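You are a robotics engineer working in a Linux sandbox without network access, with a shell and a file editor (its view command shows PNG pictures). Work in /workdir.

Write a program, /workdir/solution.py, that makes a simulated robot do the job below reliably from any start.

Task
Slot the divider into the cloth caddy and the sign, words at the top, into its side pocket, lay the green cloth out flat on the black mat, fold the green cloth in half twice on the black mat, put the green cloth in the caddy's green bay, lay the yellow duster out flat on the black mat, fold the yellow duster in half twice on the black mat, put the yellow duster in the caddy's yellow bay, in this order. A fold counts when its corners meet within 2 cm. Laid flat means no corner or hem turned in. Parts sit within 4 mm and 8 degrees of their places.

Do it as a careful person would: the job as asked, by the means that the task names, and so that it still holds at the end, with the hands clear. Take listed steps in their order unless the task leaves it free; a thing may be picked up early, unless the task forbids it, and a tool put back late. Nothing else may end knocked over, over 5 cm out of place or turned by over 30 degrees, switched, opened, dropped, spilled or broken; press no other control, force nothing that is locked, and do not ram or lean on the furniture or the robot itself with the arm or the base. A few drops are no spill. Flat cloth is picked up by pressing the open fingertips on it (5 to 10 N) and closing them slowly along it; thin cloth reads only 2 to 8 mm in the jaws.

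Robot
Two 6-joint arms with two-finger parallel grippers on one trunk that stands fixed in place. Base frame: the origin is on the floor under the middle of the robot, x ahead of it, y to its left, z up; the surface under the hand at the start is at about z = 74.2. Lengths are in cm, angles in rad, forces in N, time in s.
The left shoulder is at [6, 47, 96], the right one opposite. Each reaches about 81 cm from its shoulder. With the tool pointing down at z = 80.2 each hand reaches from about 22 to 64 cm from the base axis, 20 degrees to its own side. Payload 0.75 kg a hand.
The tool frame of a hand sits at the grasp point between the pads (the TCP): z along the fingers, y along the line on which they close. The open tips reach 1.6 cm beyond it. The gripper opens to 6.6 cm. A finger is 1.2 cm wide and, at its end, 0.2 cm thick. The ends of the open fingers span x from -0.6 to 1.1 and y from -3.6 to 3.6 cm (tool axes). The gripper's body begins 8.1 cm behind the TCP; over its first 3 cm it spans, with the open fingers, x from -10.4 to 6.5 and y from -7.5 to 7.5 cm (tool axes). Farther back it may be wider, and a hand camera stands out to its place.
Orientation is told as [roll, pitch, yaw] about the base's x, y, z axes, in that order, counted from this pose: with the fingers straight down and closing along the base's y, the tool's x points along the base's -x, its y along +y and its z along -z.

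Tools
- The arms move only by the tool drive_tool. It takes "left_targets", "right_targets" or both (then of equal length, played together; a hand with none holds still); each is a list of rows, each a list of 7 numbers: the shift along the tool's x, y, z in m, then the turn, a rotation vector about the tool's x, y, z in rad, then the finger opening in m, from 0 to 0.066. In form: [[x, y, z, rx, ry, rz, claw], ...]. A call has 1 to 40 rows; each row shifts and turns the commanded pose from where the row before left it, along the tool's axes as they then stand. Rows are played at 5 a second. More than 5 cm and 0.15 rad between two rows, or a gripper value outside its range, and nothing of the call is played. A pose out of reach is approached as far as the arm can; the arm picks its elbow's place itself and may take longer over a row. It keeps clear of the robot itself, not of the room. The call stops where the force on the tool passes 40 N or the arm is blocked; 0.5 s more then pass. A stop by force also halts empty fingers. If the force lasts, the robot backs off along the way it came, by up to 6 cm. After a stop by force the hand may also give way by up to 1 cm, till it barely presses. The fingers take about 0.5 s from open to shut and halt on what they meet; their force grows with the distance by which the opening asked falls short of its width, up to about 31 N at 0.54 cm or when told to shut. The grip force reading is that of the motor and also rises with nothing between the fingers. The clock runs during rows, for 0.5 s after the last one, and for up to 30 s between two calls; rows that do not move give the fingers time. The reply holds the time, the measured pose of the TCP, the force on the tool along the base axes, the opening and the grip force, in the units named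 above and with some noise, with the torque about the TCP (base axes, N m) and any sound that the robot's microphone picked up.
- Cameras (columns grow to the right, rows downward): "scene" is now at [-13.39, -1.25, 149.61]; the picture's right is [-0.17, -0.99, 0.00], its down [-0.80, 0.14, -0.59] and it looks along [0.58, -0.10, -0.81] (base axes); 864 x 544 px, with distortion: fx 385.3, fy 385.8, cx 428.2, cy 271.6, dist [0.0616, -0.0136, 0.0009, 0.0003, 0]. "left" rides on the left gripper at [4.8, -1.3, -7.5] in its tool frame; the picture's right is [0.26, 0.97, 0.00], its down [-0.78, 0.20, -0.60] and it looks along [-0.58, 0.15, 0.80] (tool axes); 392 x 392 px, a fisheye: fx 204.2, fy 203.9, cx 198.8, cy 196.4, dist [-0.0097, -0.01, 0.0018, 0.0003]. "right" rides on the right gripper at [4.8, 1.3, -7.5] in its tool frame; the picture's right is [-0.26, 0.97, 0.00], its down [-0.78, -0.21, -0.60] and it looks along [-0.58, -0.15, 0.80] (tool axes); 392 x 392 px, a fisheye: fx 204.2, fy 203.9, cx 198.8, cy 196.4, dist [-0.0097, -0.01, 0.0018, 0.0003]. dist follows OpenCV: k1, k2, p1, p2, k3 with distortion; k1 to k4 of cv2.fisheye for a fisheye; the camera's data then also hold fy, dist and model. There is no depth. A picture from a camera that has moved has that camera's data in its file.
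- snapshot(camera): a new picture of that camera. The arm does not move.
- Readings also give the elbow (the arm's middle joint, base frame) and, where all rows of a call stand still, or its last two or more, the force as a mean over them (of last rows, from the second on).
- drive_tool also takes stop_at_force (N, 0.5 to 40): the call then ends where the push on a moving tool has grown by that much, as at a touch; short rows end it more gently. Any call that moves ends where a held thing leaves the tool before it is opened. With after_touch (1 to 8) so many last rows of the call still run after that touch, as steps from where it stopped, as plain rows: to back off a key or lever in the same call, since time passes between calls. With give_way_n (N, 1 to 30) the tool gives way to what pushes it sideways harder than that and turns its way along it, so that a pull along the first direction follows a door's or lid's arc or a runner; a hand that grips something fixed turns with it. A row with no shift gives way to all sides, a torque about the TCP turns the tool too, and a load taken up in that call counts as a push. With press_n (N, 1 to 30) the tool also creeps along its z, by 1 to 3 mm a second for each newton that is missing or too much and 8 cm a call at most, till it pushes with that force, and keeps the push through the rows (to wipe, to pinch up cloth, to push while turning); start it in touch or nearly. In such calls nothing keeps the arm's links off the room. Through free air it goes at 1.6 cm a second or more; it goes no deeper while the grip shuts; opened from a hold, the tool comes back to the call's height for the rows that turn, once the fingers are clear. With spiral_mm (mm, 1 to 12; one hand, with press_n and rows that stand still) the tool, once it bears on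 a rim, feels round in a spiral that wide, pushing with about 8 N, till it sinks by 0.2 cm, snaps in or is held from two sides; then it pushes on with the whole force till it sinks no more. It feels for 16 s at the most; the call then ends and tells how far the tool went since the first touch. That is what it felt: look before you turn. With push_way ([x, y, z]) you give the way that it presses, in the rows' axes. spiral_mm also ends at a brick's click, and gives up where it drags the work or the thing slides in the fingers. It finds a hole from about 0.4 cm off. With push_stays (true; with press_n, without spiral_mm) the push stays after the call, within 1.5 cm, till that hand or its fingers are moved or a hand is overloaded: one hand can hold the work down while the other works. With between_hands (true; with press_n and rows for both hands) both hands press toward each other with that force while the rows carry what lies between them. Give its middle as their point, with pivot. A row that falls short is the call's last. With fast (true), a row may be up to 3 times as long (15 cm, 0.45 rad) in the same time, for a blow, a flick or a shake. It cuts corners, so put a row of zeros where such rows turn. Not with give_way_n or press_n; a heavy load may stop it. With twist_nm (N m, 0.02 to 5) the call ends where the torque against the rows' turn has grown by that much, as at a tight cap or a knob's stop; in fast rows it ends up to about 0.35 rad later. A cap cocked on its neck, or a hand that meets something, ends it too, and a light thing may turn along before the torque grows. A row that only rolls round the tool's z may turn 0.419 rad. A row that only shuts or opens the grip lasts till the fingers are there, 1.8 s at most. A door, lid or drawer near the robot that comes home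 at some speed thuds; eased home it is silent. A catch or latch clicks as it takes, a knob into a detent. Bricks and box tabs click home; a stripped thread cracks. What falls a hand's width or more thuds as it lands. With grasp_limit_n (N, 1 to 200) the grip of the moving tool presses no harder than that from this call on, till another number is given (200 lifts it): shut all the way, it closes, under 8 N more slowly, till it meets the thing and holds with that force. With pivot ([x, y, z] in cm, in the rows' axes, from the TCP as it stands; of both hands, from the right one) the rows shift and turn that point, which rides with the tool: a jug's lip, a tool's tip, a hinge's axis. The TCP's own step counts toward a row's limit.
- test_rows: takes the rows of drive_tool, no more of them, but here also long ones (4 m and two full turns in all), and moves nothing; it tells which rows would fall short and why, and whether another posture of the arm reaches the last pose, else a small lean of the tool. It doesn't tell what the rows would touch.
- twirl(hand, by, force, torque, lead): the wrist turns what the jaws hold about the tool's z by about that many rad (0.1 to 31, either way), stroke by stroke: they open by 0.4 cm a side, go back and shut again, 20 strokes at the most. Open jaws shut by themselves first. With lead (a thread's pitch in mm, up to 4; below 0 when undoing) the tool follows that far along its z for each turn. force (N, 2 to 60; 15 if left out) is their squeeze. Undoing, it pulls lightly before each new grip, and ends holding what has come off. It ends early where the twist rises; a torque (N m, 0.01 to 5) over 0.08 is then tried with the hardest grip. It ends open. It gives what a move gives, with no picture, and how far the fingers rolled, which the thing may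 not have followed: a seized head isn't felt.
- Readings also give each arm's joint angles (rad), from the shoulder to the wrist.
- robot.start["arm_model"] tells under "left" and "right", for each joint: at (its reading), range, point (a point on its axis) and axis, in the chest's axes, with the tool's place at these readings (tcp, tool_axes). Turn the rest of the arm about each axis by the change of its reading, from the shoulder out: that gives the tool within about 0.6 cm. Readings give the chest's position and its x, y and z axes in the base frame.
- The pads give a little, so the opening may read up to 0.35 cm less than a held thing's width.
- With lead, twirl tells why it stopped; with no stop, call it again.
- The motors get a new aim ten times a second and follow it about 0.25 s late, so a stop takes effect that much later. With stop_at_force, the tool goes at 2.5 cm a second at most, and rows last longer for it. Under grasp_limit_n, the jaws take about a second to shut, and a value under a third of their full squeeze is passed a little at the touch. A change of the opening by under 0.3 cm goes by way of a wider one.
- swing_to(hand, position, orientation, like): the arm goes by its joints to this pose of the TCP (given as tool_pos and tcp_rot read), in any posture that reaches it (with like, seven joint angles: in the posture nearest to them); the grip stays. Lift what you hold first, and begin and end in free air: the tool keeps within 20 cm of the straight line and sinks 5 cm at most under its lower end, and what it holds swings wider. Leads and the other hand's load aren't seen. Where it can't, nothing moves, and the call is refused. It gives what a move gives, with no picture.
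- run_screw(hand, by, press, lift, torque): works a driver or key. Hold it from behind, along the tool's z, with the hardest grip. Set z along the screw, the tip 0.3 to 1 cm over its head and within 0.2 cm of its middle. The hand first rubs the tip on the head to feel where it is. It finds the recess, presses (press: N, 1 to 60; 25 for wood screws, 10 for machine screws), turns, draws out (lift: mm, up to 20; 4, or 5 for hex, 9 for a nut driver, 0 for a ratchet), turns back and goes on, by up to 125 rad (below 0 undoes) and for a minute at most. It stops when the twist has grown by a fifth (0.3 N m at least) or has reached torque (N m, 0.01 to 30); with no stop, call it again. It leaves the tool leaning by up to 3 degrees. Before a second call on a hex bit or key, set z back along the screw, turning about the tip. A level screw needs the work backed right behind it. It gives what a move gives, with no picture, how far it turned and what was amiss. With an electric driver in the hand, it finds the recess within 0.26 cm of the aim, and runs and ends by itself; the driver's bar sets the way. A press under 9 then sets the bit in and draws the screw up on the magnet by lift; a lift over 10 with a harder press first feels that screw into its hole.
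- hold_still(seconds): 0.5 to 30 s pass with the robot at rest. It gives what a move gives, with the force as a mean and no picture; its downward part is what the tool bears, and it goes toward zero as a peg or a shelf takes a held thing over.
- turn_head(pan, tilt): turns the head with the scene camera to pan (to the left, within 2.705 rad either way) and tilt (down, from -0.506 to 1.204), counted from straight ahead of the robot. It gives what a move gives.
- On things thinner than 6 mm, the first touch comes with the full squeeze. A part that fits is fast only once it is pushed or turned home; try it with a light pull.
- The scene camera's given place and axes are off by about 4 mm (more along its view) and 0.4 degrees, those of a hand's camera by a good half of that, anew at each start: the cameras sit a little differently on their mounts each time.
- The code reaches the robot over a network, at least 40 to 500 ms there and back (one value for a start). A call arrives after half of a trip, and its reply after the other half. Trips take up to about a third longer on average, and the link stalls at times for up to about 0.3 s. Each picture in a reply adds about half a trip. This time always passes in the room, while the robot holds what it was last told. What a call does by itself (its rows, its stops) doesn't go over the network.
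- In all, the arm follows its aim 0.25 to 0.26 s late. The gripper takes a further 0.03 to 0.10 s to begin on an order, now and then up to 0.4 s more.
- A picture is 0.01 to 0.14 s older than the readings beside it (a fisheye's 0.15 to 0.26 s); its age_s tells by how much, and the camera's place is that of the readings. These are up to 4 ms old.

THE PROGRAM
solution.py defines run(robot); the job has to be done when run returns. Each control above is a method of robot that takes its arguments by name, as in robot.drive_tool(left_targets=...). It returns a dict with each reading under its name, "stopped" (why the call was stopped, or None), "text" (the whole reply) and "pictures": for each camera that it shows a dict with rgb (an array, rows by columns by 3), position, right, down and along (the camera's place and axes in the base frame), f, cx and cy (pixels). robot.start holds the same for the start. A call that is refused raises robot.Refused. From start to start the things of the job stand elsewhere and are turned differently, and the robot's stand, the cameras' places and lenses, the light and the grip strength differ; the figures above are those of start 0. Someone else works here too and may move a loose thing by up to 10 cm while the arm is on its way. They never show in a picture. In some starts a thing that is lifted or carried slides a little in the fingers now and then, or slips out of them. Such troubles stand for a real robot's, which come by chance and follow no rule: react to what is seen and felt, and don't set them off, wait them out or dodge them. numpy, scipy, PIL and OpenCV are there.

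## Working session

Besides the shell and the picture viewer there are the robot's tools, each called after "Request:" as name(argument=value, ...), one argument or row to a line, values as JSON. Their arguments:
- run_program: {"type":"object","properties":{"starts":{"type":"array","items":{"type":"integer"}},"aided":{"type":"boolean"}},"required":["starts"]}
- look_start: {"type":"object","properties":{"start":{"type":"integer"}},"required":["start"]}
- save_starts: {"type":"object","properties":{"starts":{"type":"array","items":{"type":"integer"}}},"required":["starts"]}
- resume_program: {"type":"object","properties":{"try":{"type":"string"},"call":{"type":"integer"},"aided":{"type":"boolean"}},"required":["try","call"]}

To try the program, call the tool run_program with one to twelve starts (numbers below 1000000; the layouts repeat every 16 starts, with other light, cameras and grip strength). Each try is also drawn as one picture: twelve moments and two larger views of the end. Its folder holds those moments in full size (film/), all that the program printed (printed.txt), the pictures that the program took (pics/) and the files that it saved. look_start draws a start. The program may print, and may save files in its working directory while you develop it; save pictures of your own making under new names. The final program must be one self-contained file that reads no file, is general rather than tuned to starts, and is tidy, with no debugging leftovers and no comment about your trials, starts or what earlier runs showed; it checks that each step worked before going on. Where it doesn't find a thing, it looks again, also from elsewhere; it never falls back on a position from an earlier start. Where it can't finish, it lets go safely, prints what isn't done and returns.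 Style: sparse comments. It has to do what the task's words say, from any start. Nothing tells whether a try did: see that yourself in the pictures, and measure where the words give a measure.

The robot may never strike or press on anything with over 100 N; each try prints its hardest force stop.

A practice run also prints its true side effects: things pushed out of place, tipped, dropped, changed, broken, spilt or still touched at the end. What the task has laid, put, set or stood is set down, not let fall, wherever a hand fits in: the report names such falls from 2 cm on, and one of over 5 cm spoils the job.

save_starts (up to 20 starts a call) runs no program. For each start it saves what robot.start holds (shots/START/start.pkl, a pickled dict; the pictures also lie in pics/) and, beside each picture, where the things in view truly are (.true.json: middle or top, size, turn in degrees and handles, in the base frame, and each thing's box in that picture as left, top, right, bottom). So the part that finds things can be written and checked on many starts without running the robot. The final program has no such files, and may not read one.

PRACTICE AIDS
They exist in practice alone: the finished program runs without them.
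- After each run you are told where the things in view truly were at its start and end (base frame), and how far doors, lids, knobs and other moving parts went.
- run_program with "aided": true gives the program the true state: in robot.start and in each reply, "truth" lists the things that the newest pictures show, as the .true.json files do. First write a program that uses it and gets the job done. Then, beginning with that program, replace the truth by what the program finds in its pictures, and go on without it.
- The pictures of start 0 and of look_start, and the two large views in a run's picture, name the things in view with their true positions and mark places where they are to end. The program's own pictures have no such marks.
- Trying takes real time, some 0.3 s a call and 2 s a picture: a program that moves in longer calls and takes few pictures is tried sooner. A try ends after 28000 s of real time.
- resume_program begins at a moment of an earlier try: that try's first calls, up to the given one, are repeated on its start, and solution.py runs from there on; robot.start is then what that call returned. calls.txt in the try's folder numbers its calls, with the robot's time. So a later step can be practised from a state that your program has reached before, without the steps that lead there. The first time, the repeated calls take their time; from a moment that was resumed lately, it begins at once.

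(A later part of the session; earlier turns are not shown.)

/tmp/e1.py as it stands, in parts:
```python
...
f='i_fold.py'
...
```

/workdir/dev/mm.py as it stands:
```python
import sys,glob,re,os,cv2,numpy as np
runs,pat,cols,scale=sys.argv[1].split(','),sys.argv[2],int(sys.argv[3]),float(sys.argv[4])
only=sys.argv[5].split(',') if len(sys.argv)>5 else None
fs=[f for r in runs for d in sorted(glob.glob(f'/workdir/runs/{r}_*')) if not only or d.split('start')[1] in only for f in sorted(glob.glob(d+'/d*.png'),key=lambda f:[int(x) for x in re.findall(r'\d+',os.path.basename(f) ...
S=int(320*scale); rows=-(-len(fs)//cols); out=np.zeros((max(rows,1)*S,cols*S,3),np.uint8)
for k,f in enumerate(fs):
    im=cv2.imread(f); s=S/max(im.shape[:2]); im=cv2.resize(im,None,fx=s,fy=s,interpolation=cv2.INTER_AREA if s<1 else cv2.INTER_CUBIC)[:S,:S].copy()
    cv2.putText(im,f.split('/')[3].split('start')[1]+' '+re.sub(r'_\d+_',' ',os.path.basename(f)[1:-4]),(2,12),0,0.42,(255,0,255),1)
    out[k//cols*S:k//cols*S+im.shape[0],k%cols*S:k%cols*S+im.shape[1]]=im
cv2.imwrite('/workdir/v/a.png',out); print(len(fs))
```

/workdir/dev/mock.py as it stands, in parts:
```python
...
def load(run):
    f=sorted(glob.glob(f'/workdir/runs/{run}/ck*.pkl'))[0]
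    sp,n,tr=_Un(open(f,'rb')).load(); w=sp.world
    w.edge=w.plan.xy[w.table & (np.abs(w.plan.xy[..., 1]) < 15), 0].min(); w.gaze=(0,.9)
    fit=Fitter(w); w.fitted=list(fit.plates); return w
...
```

```bash
cd /workdir && for n in 026 027 028 029 030 031 032 033 035 037 038 039 040 041 042 043 044 045 046 047 048 049 051 052 053 054 055 056 057 058 059 060 061 062 063 064 065 066 067 068 069 070 071 072 073 074 075 076 077 078 079 080 081 082 083 084 085; do d=$(ls -d runs/${n}_*); echo "$(basename $d) $(grep '^M ' $d/log.txt | grep 'VARIANT\| f2 \| f1 \|stow' | sed 's/^M //; s/  */ /g; s/\[ /[/g; s/ \]/]/g; s/box.*//' | cut -c1-75 | head -3 | tr '\n' '|')"; done
```

```text
026_start48 
027_start48 
028_start48 
029_start48 
030_start48 
031_start48 
032_start34 g f1 160 t282 top-bottom [5.2 -2. 0.1] [-1. 0.3 0.5] worst 5.6 |g f1 164 t289 top-bottom [5.5 -1.8 0.1] [-0.9 0.3 0.5] worst 5.8 |g f2 180 t313 xy 4.2 3d 5.1 [-0.3 1.6 0.2] [-0.9 -0.7 0.3] [-3.6 2.1 3.1] |
033_start34 g f1 178 t306 top-bottom [5.4 -2. 0.] [-1. 0.3 0.5] worst 5.8 |g f1 182 t314 top-bottom [5.5 -1.9 0.2] [-0.8 0.3 0.5] worst 5.8 |g f2 199 t338 xy 4.0 3d 4.6 [-1.1 -0.8 0.3] [-0.2 1.4 0.3] [-3.1 2.6 2.3] |
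035_start60 
037_start62 
038_start62 
039_start68 VARIANT 036_start68 200 opening=5.5 force=24|g f1 201 t326 WORST 0.8 [-0.3 -0.3 0.7] [-0.2 -0.1 0.6] |g f2 222 t367 XY 3.9 3d 4.0 [-1.8 -0.8 0.6] [-2.9 -2.6 0.7] [-1.6 -0.9 1.2]|
040_start68 VARIANT 036_start68 200 opening=4.5 force=24 twice=1|g f1 201 t326 WORST 0.8 [-0.3 -0.3 0.7] [-0.2 -0.1 0.6] |g f2 225 t371 XY 2.9 3d 3.1 [-1.7 -0.7 0.5] [-2.3 -1.8 0.9] [-1.2 -0.8 1.4]|
041_start68 VARIANT 036_start68 200 opening=5.5 bias=0.7|g f1 201 t326 WORST 0.8 [-0.3 -0.3 0.7] [-0.2 -0.1 0.6] |
042_start68 VARIANT 036_start68 200 opening=5.5 bias=0.7 limit=5|g f1 201 t326 WORST 0.8 [-0.3 -0.3 0.7] [-0.2 -0.1 0.6] |
043_start68 VARIANT 036_start68 200 opening=6.4 bias=0.7 inset=1.2|g f1 201 t326 WORST 0.8 [-0.3 -0.3 0.7] [-0.2 -0.1 0.6] |
044_start68 VARIANT 036_start68 200 opening=4.4 bias=0.7 inset=3.0|g f1 201 t326 WORST 0.8 [-0.3 -0.3 0.7] [-0.2 -0.1 0.6] |
045_start68 VARIANT 036_start68 200 slack=-0.5 opening=5.5 bias=0.7|g f1 201 t326 WORST 0.8 [-0.3 -0.3 0.7] [-0.2 -0.1 0.6] |g f2 220 t365 XY 2.9 3d 2.9 [-1.7 -0.9 0.9] [-0.2 0.1 1.1] [0.7 0.7 1.5] |
046_start68 VARIANT 036_start68 200 slack=-0.5 opening=5.5 bias=0.7 limit=5|g f1 201 t326 WORST 0.8 [-0.3 -0.3 0.7] [-0.2 -0.1 0.6] |
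047_start68 VARIANT 036_start68 200 slack=-0.5 opening=6.4 bias=0.7 inset=1.2|g f1 201 t326 WORST 0.8 [-0.3 -0.3 0.7] [-0.2 -0.1 0.6] |g f2 220 t363 XY 2.7 3d 2.8 [-1.3 -0.5 1.] [0.9 -0.4 1.2] [1.3 0.3 1.5] |
048_start68 VARIANT 036_start68 200 slack=-0.5|g f1 201 t326 WORST 0.8 [-0.3 -0.3 0.7] [-0.2 -0.1 0.6] |g f2 223 t367 XY 2.4 3d 2.6 [-2. -1. 0.4] [-2.1 -1.2 1.] [-1.8 -0.6 1.4] |
049_start60 VARIANT 034_start60 329 slack=-0.5|y f1 330 t632 WORST 1.9 [-0.3 1.1 0.9] [-0.5 1.8 0.4] |
051_start68 VARIANT 036_start68 200 slack=-0.5|g f1 201 t326 WORST 0.8 [-0.3 -0.3 0.7] [-0.2 -0.1 0.6] |g f2 244 t383 XY 2.2 3d 3.5 [-0.9 0.8 0.9] [1.2 0.3 1.] [0. 0.6 3.4] |
052_start60 VARIANT 034_start60 329 slack=-0.5|y f1 330 t632 WORST 1.9 [-0.3 1.1 0.9] [-0.5 1.8 0.4] |
053_start68 VARIANT 036_start68 200 slack=-0.5 anchor=1 c0=0.08|g f1 201 t326 WORST 0.8 [-0.3 -0.3 0.7] [-0.2 -0.1 0.6] |
054_start68 VARIANT 036_start68 200 slack=-0.5 b=5.6 c0=0 force=24 inset=1.3 over=0.5|g f1 201 t326 WORST 0.8 [-0.3 -0.3 0.7] [-0.2 -0.1 0.6] |
055_start60 VARIANT 034_start60 329 slack=-1 anchor=1 c0=0.0|y f1 330 t632 WORST 1.9 [-0.3 1.1 0.9] [-0.5 1.8 0.4] |y f2 376 t693 XY 25.8 3d 25.8 [-10.4 -18.5 0.] [-5.6 -25.2 1.] [-13.1 -14. |
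056_start68 VARIANT 036_start68 200|
057_start60 VARIANT 034_start60 329|
058_start68 VARIANT 036_start68 200|
059_start60 VARIANT 034_start60 329|
060_start68 VARIANT 036_start68 200 drag=4|g f1 201 t326 WORST 0.8 [-0.3 -0.3 0.7] [-0.2 -0.1 0.6] |
061_start60 VARIANT 034_start60 329 drag=7|y f1 330 t632 WORST 1.9 [-0.3 1.1 0.9] [-0.5 1.8 0.4] |y f2 364 t666 XY 12.8 3d 12.8 [5.9 11.4 0.] [10.3 6.3 0.5] [4.9 11.2 0.8] |
062_start68 VARIANT 036_start68 200|g f1 201 t326 WORST 0.8 [-0.3 -0.3 0.7] [-0.2 -0.1 0.6] |g f2 238 t379 XY 2.2 3d 2.6 [-1.3 1.4 0.4] [-0.1 0.8 1.1] [0.5 0.1 1.7] |
063_start60 VARIANT 034_start60 329|y f1 330 t632 WORST 1.9 [-0.3 1.1 0.9] [-0.5 1.8 0.4] |y f2 360 t681 XY 13.9 3d 13.9 [-6. -1.8 0.] [-12.7 5.6 0.] [-6.1 -1.3 0.9] |
064_start68 VARIANT 036_start68 200|g f1 201 t326 WORST 0.8 [-0.3 -0.3 0.7] [-0.2 -0.1 0.6] |g f2 243 t391 XY 2.5 3d 2.5 [-2.2 1.1 0.3] [-1.2 1.6 0.9] [-0.9 1.5 1.7] |
065_start60 VARIANT 034_start60 329 g1=4.0|y f1 330 t632 WORST 1.9 [-0.3 1.1 0.9] [-0.5 1.8 0.4] |y f2 369 t697 XY 3.1 3d 3.1 [-0.4 2. 0.1] [2.5 1.9 0.1] [0.5 -0.2 0.8] |
066_start68 VARIANT 036_start68 200|g f1 201 t326 WORST 0.8 [-0.3 -0.3 0.7] [-0.2 -0.1 0.6] |
067_start68 VARIANT 036_start68 200 go=1|g f1 201 t326 WORST 0.8 [-0.3 -0.3 0.7] [-0.2 -0.1 0.6] |
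068_start60 VARIANT 034_start60 329 go=0|y f1 330 t632 WORST 1.9 [-0.3 1.1 0.9] [-0.5 1.8 0.4] |
069_start68 VARIANT 036_start68 200 go=1|g f1 201 t326 WORST 0.8 [-0.3 -0.3 0.7] [-0.2 -0.1 0.6] |
070_start60 VARIANT 034_start60 329 go=1|y f1 330 t632 WORST 1.9 [-0.3 1.1 0.9] [-0.5 1.8 0.4] |
071_start68 VARIANT 036_start68 200|g f1 201 t326 WORST 0.8 [-0.3 -0.3 0.7] [-0.2 -0.1 0.6] |
072_start60 VARIANT 034_start60 329|y f1 330 t632 WORST 1.9 [-0.3 1.1 0.9] [-0.5 1.8 0.4] |
073_start68 VARIANT 036_start68 200|g f1 201 t326 WORST 0.8 [-0.3 -0.3 0.7] [-0.2 -0.1 0.6] |
074_start60 VARIANT 034_start60 329 c=(0.3,0.14)|y f1 330 t632 WORST 1.9 [-0.3 1.1 0.9] [-0.5 1.8 0.4] |
075_start68 VARIANT 036_start68 200|g f1 201 t326 WORST 0.8 [-0.3 -0.3 0.7] [-0.2 -0.1 0.6] |
076_start60 VARIANT 034_start60 329|y f1 330 t632 WORST 1.9 [-0.3 1.1 0.9] [-0.5 1.8 0.4] |
077_start68 VARIANT 036_start68 200 inset=1.3 slk=0.7 gap=2.7|g f1 201 t326 WORST 0.8 [-0.3 -0.3 0.7] [-0.2 -0.1 0.6] |g f2 233 t374 XY 2.0 3d 2.1 [-1.7 -1. 0.8] [-0.5 -1.1 1.2] [-0.2 -0.3 1.5] |
078_start68 VARIANT 036_start68 200 inset=2.5 far=1.3 slk=0.7 gap=2.5|g f1 201 t326 WORST 0.8 [-0.3 -0.3 0.7] [-0.2 -0.1 0.6] |g f2 231 t370 XY 2.7 3d 2.8 [-2.3 -1.4 0.8] [-0.4 -1.6 1.2] [0.1 -0.7 1.6] |
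079_start68 VARIANT 036_start68 200 inset=2.5 far=1.3 slk=0.7 sq=0.15 gap=2.5|g f1 201 t326 WORST 0.8 [-0.3 -0.3 0.7] [-0.2 -0.1 0.6] |g f2 235 t375 XY 2.5 3d 2.6 [-1.5 -0.7 1.] [0.6 0.3 1.] [0.7 0.5 1.5] |
080_start68 VARIANT 036_start68 200 sq=10 bias=1.2|g f1 201 t326 WORST 0.8 [-0.3 -0.3 0.7] [-0.2 -0.1 0.6] |g f2 231 t379 XY 2.4 3d 2.6 [-1.7 -0.8 0.5] [-2. -1.4 0.9] [-1.8 -0.4 1.3] |
081_start60 VARIANT 034_start60 329 sq=10|y f1 330 t632 WORST 1.9 [-0.3 1.1 0.9] [-0.5 1.8 0.4] |y f2 360 t682 XY 3.6 3d 3.7 [2. 3. 0.6] [2.1 0.4 0.8] [2.2 1.8 1.2] |
082_start68 VARIANT 036_start68 200 sq=10 bias=2.1|g f1 201 t326 WORST 0.8 [-0.3 -0.3 0.7] [-0.2 -0.1 0.6] |g f2 226 t373 XY 4.1 3d 4.2 [-2. -1. 0.7] [-2.5 -3.3 0.8] [-1.2 -1.8 1.1] |
083_start60 VARIANT 034_start60 329 sq=10|y f1 330 t632 WORST 1.9 [-0.3 1.1 0.9] [-0.5 1.8 0.4] |y f2 357 t680 XY 3.1 3d 3.1 [1.9 2.4 0.3] [1.8 0.7 0.9] [2.1 1.1 1.1] |
084_start68 VARIANT 036_start68 200 farforce=15|g f1 201 t326 WORST 0.8 [-0.3 -0.3 0.7] [-0.2 -0.1 0.6] |g f2 229 t372 XY 2.7 3d 2.8 [-2.4 -1.3 0.8] [-0.7 -0.5 1.1] [-0.3 0.2 1.4] |
085_start60 VARIANT 034_start60 329 farforce=15|y f1 330 t632 WORST 1.9 [-0.3 1.1 0.9] [-0.5 1.8 0.4] |y f2 357 t680 XY 2.6 3d 2.6 [2.1 1.5 0.1] [2. 1. 0.9] [2.4 0.5 1.] |
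```

```bash
cd /workdir && python dev/mm.py 086 'above' 6 1.0 86,88,94,96; for n in 056 057 058 059 060; do stat -c '%y %n' runs/${n}_*/calls.txt; done
```

```text
24
1970-01-01 00:00:00.000000000 +0000 runs/056_start68/calls.txt
1970-01-01 00:00:00.000000000 +0000 runs/057_start60/calls.txt
1970-01-01 00:00:00.000000000 +0000 runs/058_start68/calls.txt
1970-01-01 00:00:00.000000000 +0000 runs/059_start60/calls.txt
1970-01-01 00:00:00.000000000 +0000 runs/060_start68/calls.txt
```

View /workdir/v/a.png

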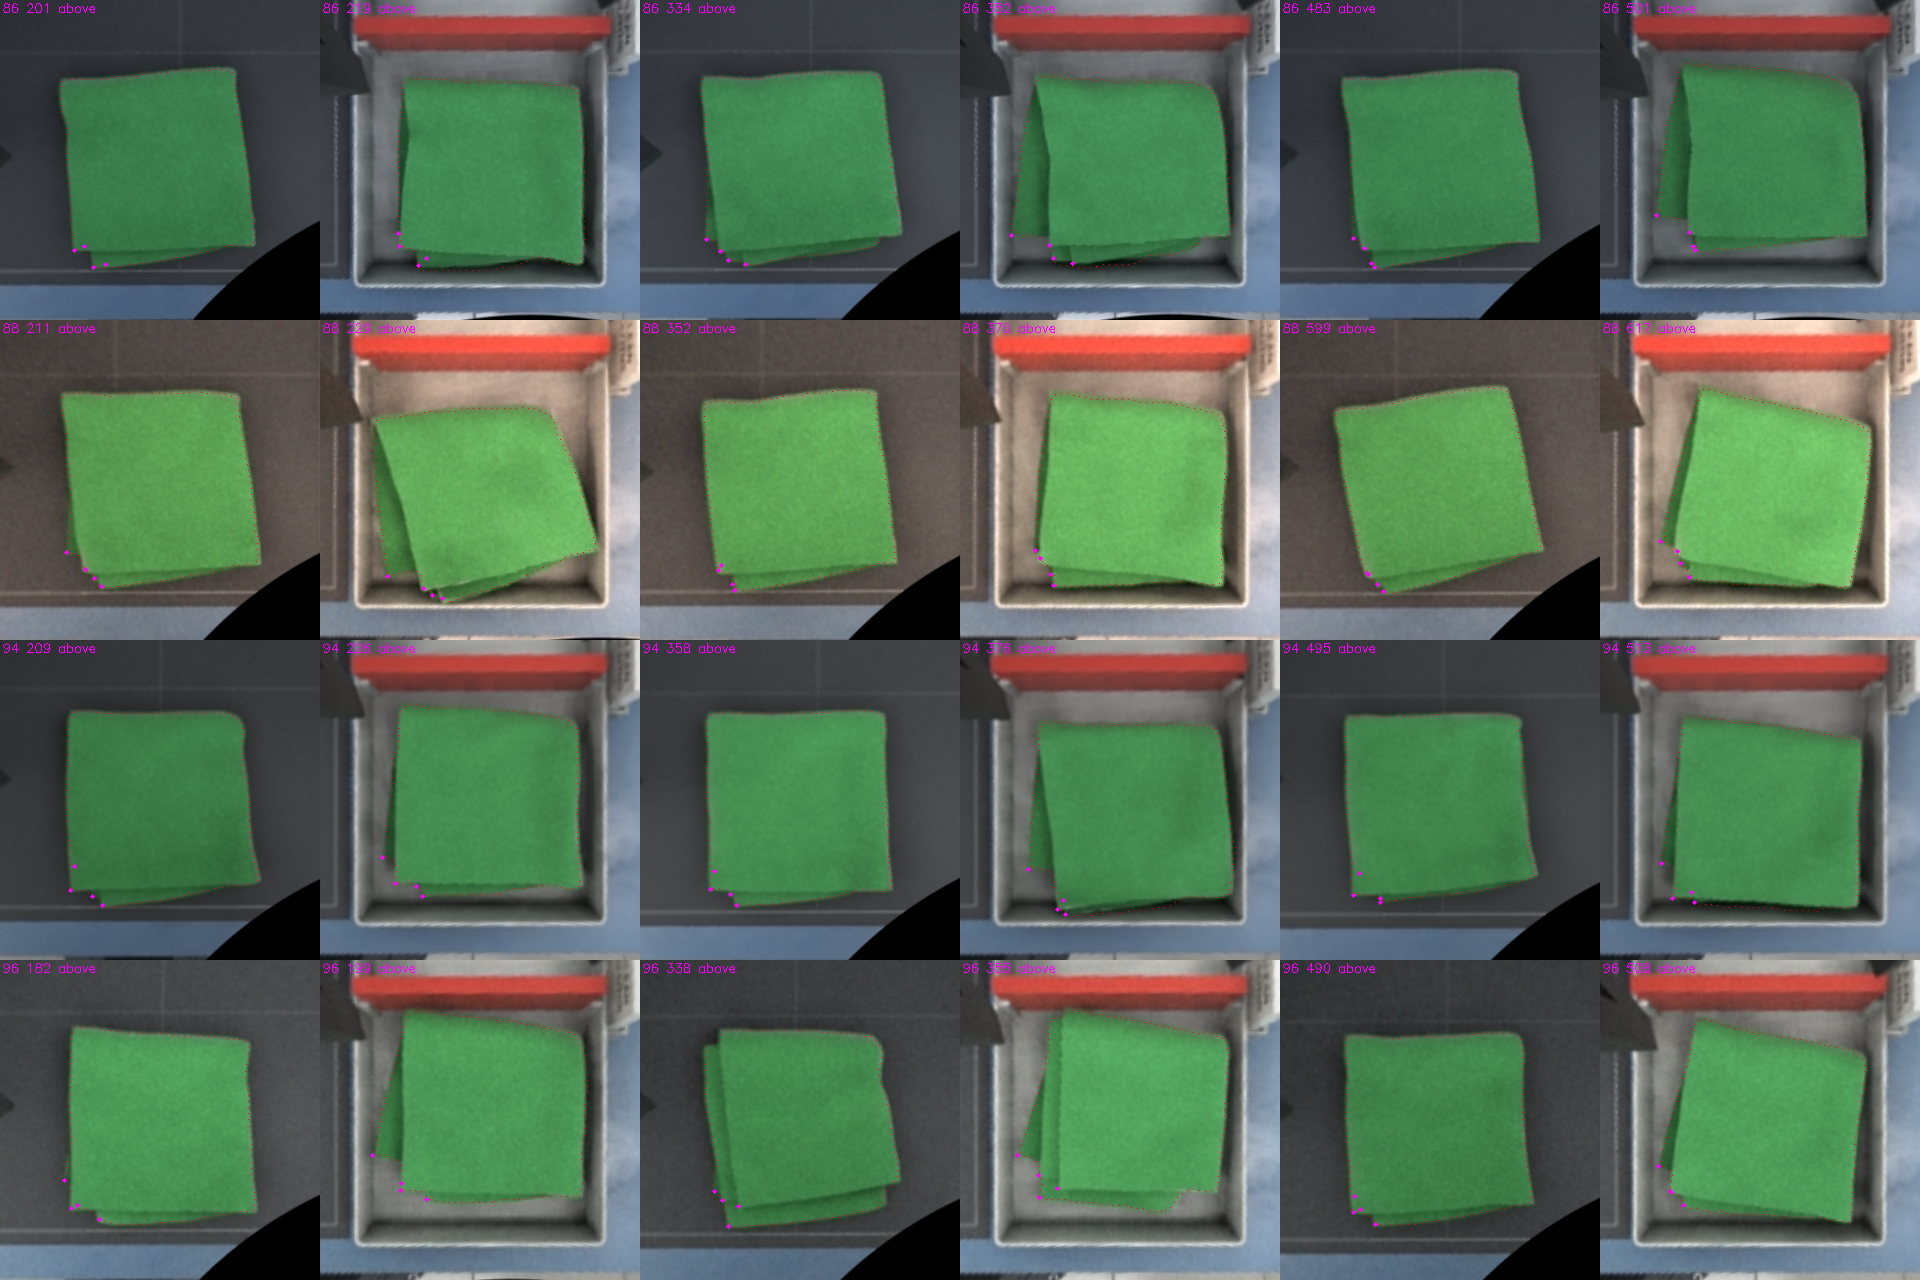

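```bash
cd /workdir && for r in 025_start36 036_start66 086_start92; do echo == $r; grep -v '^   !.*joints' runs/$r/log.txt | cut -c1-200 | head -32; ls runs/$r/film | tr '\n' ' '; done; cat shots/0/pics/000_scene.true.json 2>/dev/null | head -c 2500
```

```text
== 025_start36
divider (array([51.03, -4.85, 76.7 ]), 77.29293438032431, array([0., 0., 1.]))
   in_hand [-2.97 -0.06  2.16] [ 0.23 -0.06  0.38  0.48 -0.4  -0.11] 1.12
   ! 37 50.9 ['stopped in row 11 (right hand): the held thing left the tool; the commanded pose is now the measured one']
   LOST 0.0
divider (array([ 50.74, -13.53,  74.8 ]), 102.87832994934283, array([0., 1., 0.]))
divider (array([ 50.74, -13.51,  74.8 ]), 102.66777629404909, array([0., 1., 0.]))
divider (array([ 50.74, -13.51,  74.8 ]), 102.64478152683326, array([0., 1., 0.]))
divider (array([ 50.74, -13.53,  74.8 ]), 102.87268440926061, array([0., 1., 0.]))
divider (array([ 50.75, -13.52,  74.8 ]), 102.64149451536946, array([0., 1., 0.]))
Traceback (most recent call last):
  File "solution.py", line 1686, in run
    try: fn(ROBOT[0])
         ~~^^^^^^^^^^
  File "solution.py", line 1804, in run
    rig=Rig(robot); w=World(rig); rig.park(); w.survey(); w.calibrate(); f=Fitter(w); f.place(f.divider); f.place(f.sign)
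                                                                                      ~~~~~~~^^^^^^^^^^^
  File "solution.py", line 1098, in place
    raise Trouble(f"the {plate.name} is not in its place")
<run_path>.Trouble: the divider is not in its place

00_0s.png 01_9s.png 02_22s.png 03_34s.png 04_39s.png 05_51s.png 06_60s.png 07_66s.png 08_76s.png 09_86s.png 10_95s.png 11_104s.png == 036_start66
divider (array([55.12, -0.94, 76.7 ]), 89.18453407902776, array([0., 0., 1.]))
   in_hand [-1.45  0.08  3.27] [-0.03  0.08 -0.09 -0.03 -0.15 -0.27] 1.11
   ! 39 63.0 ['stopped in row 9 (right hand): the held thing left the tool; the commanded pose is now the measured one']
   LOST 0.0
divider (array([51.9 , -3.05, 74.8 ]), 87.65989399258774, array([0., 1., 0.]))
divider (array([51.79, -3.04, 74.8 ]), 88.90539352428557, array([0., 1., 0.]))
divider (array([51.8 , -3.05, 74.8 ]), 88.8744430325647, array([0., 1., 0.]))
divider (array([51.79, -3.04, 74.8 ]), 88.93577445259668, array([0., 1., 0.]))
divider (array([51.79, -3.04, 74.8 ]), 88.94322154164472, array([0., 1., 0.]))
Traceback (most recent call last):
  File "solution.py", line 1897, in run
    try: fn(ROBOT[0])
         ~~^^^^^^^^^^
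  File "solution.py", line 2030, in run
    rig=Rig(robot); w=World(rig); rig.park(); w.survey(); w.calibrate(); f=Fitter(w); f.place(f.divider); f.place(f.sign)
                                                                                      ~~~~~~~^^^^^^^^^^^
  File "solution.py", line 1108, in place
    raise Trouble(f"the {plate.name} is not in its place")
<run_path>.Trouble: the divider is not in its place

00_0s.png 01_11s.png 02_28s.png 03_40s.png 04_47s.png 05_59s.png 06_74s.png 07_84s.png 08_96s.png 09_102s.png 10_120s.png 11_133s.png == 086_start92
divider (array([55.39, -1.05, 76.7 ]), 84.83556722301286, array([0., 0., 1.]))
   in_hand [-1.93 -0.01  3.01] [ 0.04 -0.01 -0.08 -0.2  -0.16  0.03] 1.1
   in_hand [-1.93 -0.05  3.1 ] [ 0.   -0.04  0.09 -0.06  0.11 -0.05] 1.1
   miss [ 0.04  0.05 -0.04  0.21 -0.13 -0.15] 145
   down [ 0.01  0.03 -2.48  0.07  0.14 -0.13] 3.5999999999999996 False [0.8 0.4 1.6]
   press [-0.02 -0.02  0.06 -0.37  0.26 -0.13] [-0.52 -0.45  5.63]
   in_hand [-1.96 -0.05  3.04] [-0.03  0.   -0.06 -0.01  0.25  0.26] 1.1
   SEAT [-0.01 -0.01 -0.   -0.1   0.22  0.11] 81
divider (array([ 48.18, -35.91,  76.97]), 89.91870454093765, array([ 0.  , -0.03,  1.  ]))
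sign (array([ 53.6 , -18.77,  77.7 ]), 60.61969058651548, array([0., 0., 1.]))
   in_hand [ 0.03 -0.04  3.2 ] [ 0.07 -0.04 -0.06  0.09  0.39 -0.01] 1.1
   in_hand [ 0.03 -0.    3.25] [-0.    0.04  0.05 -0.08  2.32  0.05] 1.1
   miss [ 0.04  0.04  0.09 -0.23 -0.06  0.05] 57
   down [ 0.04 -0.08 -1.42 -0.23 -0.06  0.16] 2.5999999999999996 False [ 1.2 -0.8  1.5]
   press [-0.09 -0.1  -0.79 -0.12  0.23 -0.01] [-0.33 -0.96  8.01]
   in_hand [-0.07 -0.07  3.15] [-0.1  -0.07 -0.1   0.25  0.45 -0.03] 1.1
   SEAT [-0.18  0.04 -0.87 -0.05 -0.52 -0.06] 75
   in_hand [ 0.02 -0.    3.25] [ 0.08  0.07  0.1  -0.22  0.48  0.08] 1.1
   miss [-0.01  0.04  0.04  0.03  0.01 -0.  ] 59
   down [ 0.01  0.02 -1.52  0.02 -0.16 -0.01] 2.5999999999999996 False [1.6 0.4 3.1]
   press [-0.04  0.03 -1.3   0.02  0.01 -0.01] [0.97 0.37 8.87]
   in_hand [0.14 0.03 3.32] [ 0.12  0.04  0.08 -0.09  1.99 -0.  ] 1.1
   SEAT [ 0.09  0.05 -1.15 -0.24 -2.22 -0.06] 78
   in_hand [0.05 0.06 3.36] [-0.09  0.03  0.04 -0.12 -2.19  0.03] 1.1
   miss [-0.06 -0.01 -0.13  0.03  0.25 -0.06] 71
   down [-0.4  -0.02 -3.26  0.05  1.05  0.16] 2.5999999999999996 True [1.6 0.4 0.5]
   ! 95 152.9 ['the right tool went since the first touch: [0.03, 0.01, -0.45]']
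   in_hand [0.41 0.04 3.36] [ 0.36 -0.02 -0.    0.18  6.67  0.  ] 1.1
   SEAT [-0.54  0.01 -1.82  0.42 -6.45  0.38] 78
   caddy moved [ 0.28 -1.04  0.    0.    0.    0.02]
   in_hand [0.46 0.06 3.38] [0.05 0.02 0.02 0.02 2.52 0.07] 1.1
   ! 103 161.2 ['stopped in row 1 (right hand): the held thing left the tool; the commanded pose is now the measured one']
00_0s.png 01_18s.png 02_36s.png 03_53s.png 04_70s.png 05_79s.png 06_99s.png 07_111s.png 08_123s.png 09_156s.png 10_172s.png 11_180s.png {"time_s": 0.0, "things": [{"name": "red divider", "centre": [49.1, -4.4, 76.7], "size": [17.8, 1.2, 5.0], "yaw": -99.0, "tilt": 0, "foot_top_z": [74.2, 79.2], "box": [359, 233, 433, 250]}, {"name": "white sign", "centre": [39.9, -11.1, 77.7], "size": [5.0, 1.2, 7.0], "yaw": -113.0, "tilt": 0, "foot_top_z": [74.2, 81.2], "box": [419, 252, 442, 277]}, {"name": "green cloth", "centre": [36.3, 24.5, 76.8], "corners": [[31.8, 15.7, 74.4], [40.7, 14.4, 74.3], [39.5, 33.0, 74.5], [33.6, 32.9, 74.7]], "top_z": 82.6, "own_corners": [[39.5, 33.0, 74.5], [32.6, 26.1, 74.3], [31.8, 15.7, 74.4], [36.8, 34.6, 78.0]], "lies_open": 0.19, "box": [220, 279, 323, 326]}, {"name": "black mat", "top": [47.7, -6.5, 74.2], "size": [37.0, 39.0], "yaw": -90.0}, {"name": "caddy's green bay", "top": [38.4, -36.0, 74.4], "size": [17.4, 17.4], "yaw": -90.0}, {"name": "yellow duster", "centre": [56.7, 24.0, 75.5], "corners": [[46.9, 28.6, 75.7], [52.0, 14.5, 74.8], [65.5, 27.3, 74.3], [52.8, 35.1, 74.2]], "top_z": 78.7, "own_corners": [[58.2, 31.0, 74.1], [60.7, 19.9, 74.1], [59.5, 19.0, 77.2], [52.8, 35.1, 74.2]], "lies_open": 0.31, "box": [235, 213, 321, 272]}, {"name": "caddy's yellow bay", "top": [57.6, -36.0, 74.4], "size": [17.4, 17.4], "yaw": -90.0}, {"name": "cloth caddy", "centre": [48.0, -37.0, 76.0], "size":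 [20.6, 37.6, 4.0], "yaw": -90.0, "tilt": 0, "foot_top_z": [74.0, 78.0], "box": [470, 173, 589, 302]}]}
```

```bash
cd /workdir && python - <<'E'
import cv2,glob,numpy as np,json
ims=[]
for d in sorted(glob.glob('shots/*'),key=lambda d:int(d.split('/')[1]))[:16]:
    t=json.load(open(d+'/pics/000_scene.true.json'))
    s=[x for x in t['things'] if 'sign' in x['name']]
    if not s: continue
    l,tp,r,b=s[0]['box']; im=cv2.imread(d+'/pics/000_scene.png'); c=((l+r)//2,(tp+b)//2)
    x=cv2.resize(im[c[1]-25:c[1]+25,c[0]-25:c[0]+25],(200,200),interpolation=cv2.INTER_CUBIC); cv2.putText(x,d[6:]+' %d'%s[0]['yaw'],(2,12),0,0.45,(255,0,255),1); ims.append(x)
while len(ims)<16: ims.append(ims[0]*0)
top=np.vstack([np.hstack(ims[:8]),np.hstack(ims[8:])])
fs=[sorted(glob.glob(d+'/d*held.png')) for d in sorted(glob.glob('runs/086_*'))[:4]]
row=np.hstack([cv2.resize(cv2.imread(f[-2]),(400,400)) for f in fs])
cv2.imwrite('v/a.png',np.vstack([top,row]))
E
ls runs/086_start86/pics | head -40 | tr '\n' ' '
```

```text
000_left.json 000_left.png 000_right.json 000_right.png 000_scene.json 000_scene.png 003_scene.json 003_scene.png 005_left.json 005_left.png 008_left.json 008_left.png 010_left.json 010_left.png 013_left.json 013_left.png 015_left.json 015_left.png 019_right.json 019_right.png 022_right.json 022_right.png 024_right.json 024_right.png 027_right.json 027_right.png 029_right.json 029_right.png 032_scene.json 032_scene.png 038_right.json 038_right.png 047_right.json 047_right.png 050_scene.json 050_scene.png 051_right.json 051_right.png 060_right.json 060_right.png 
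```

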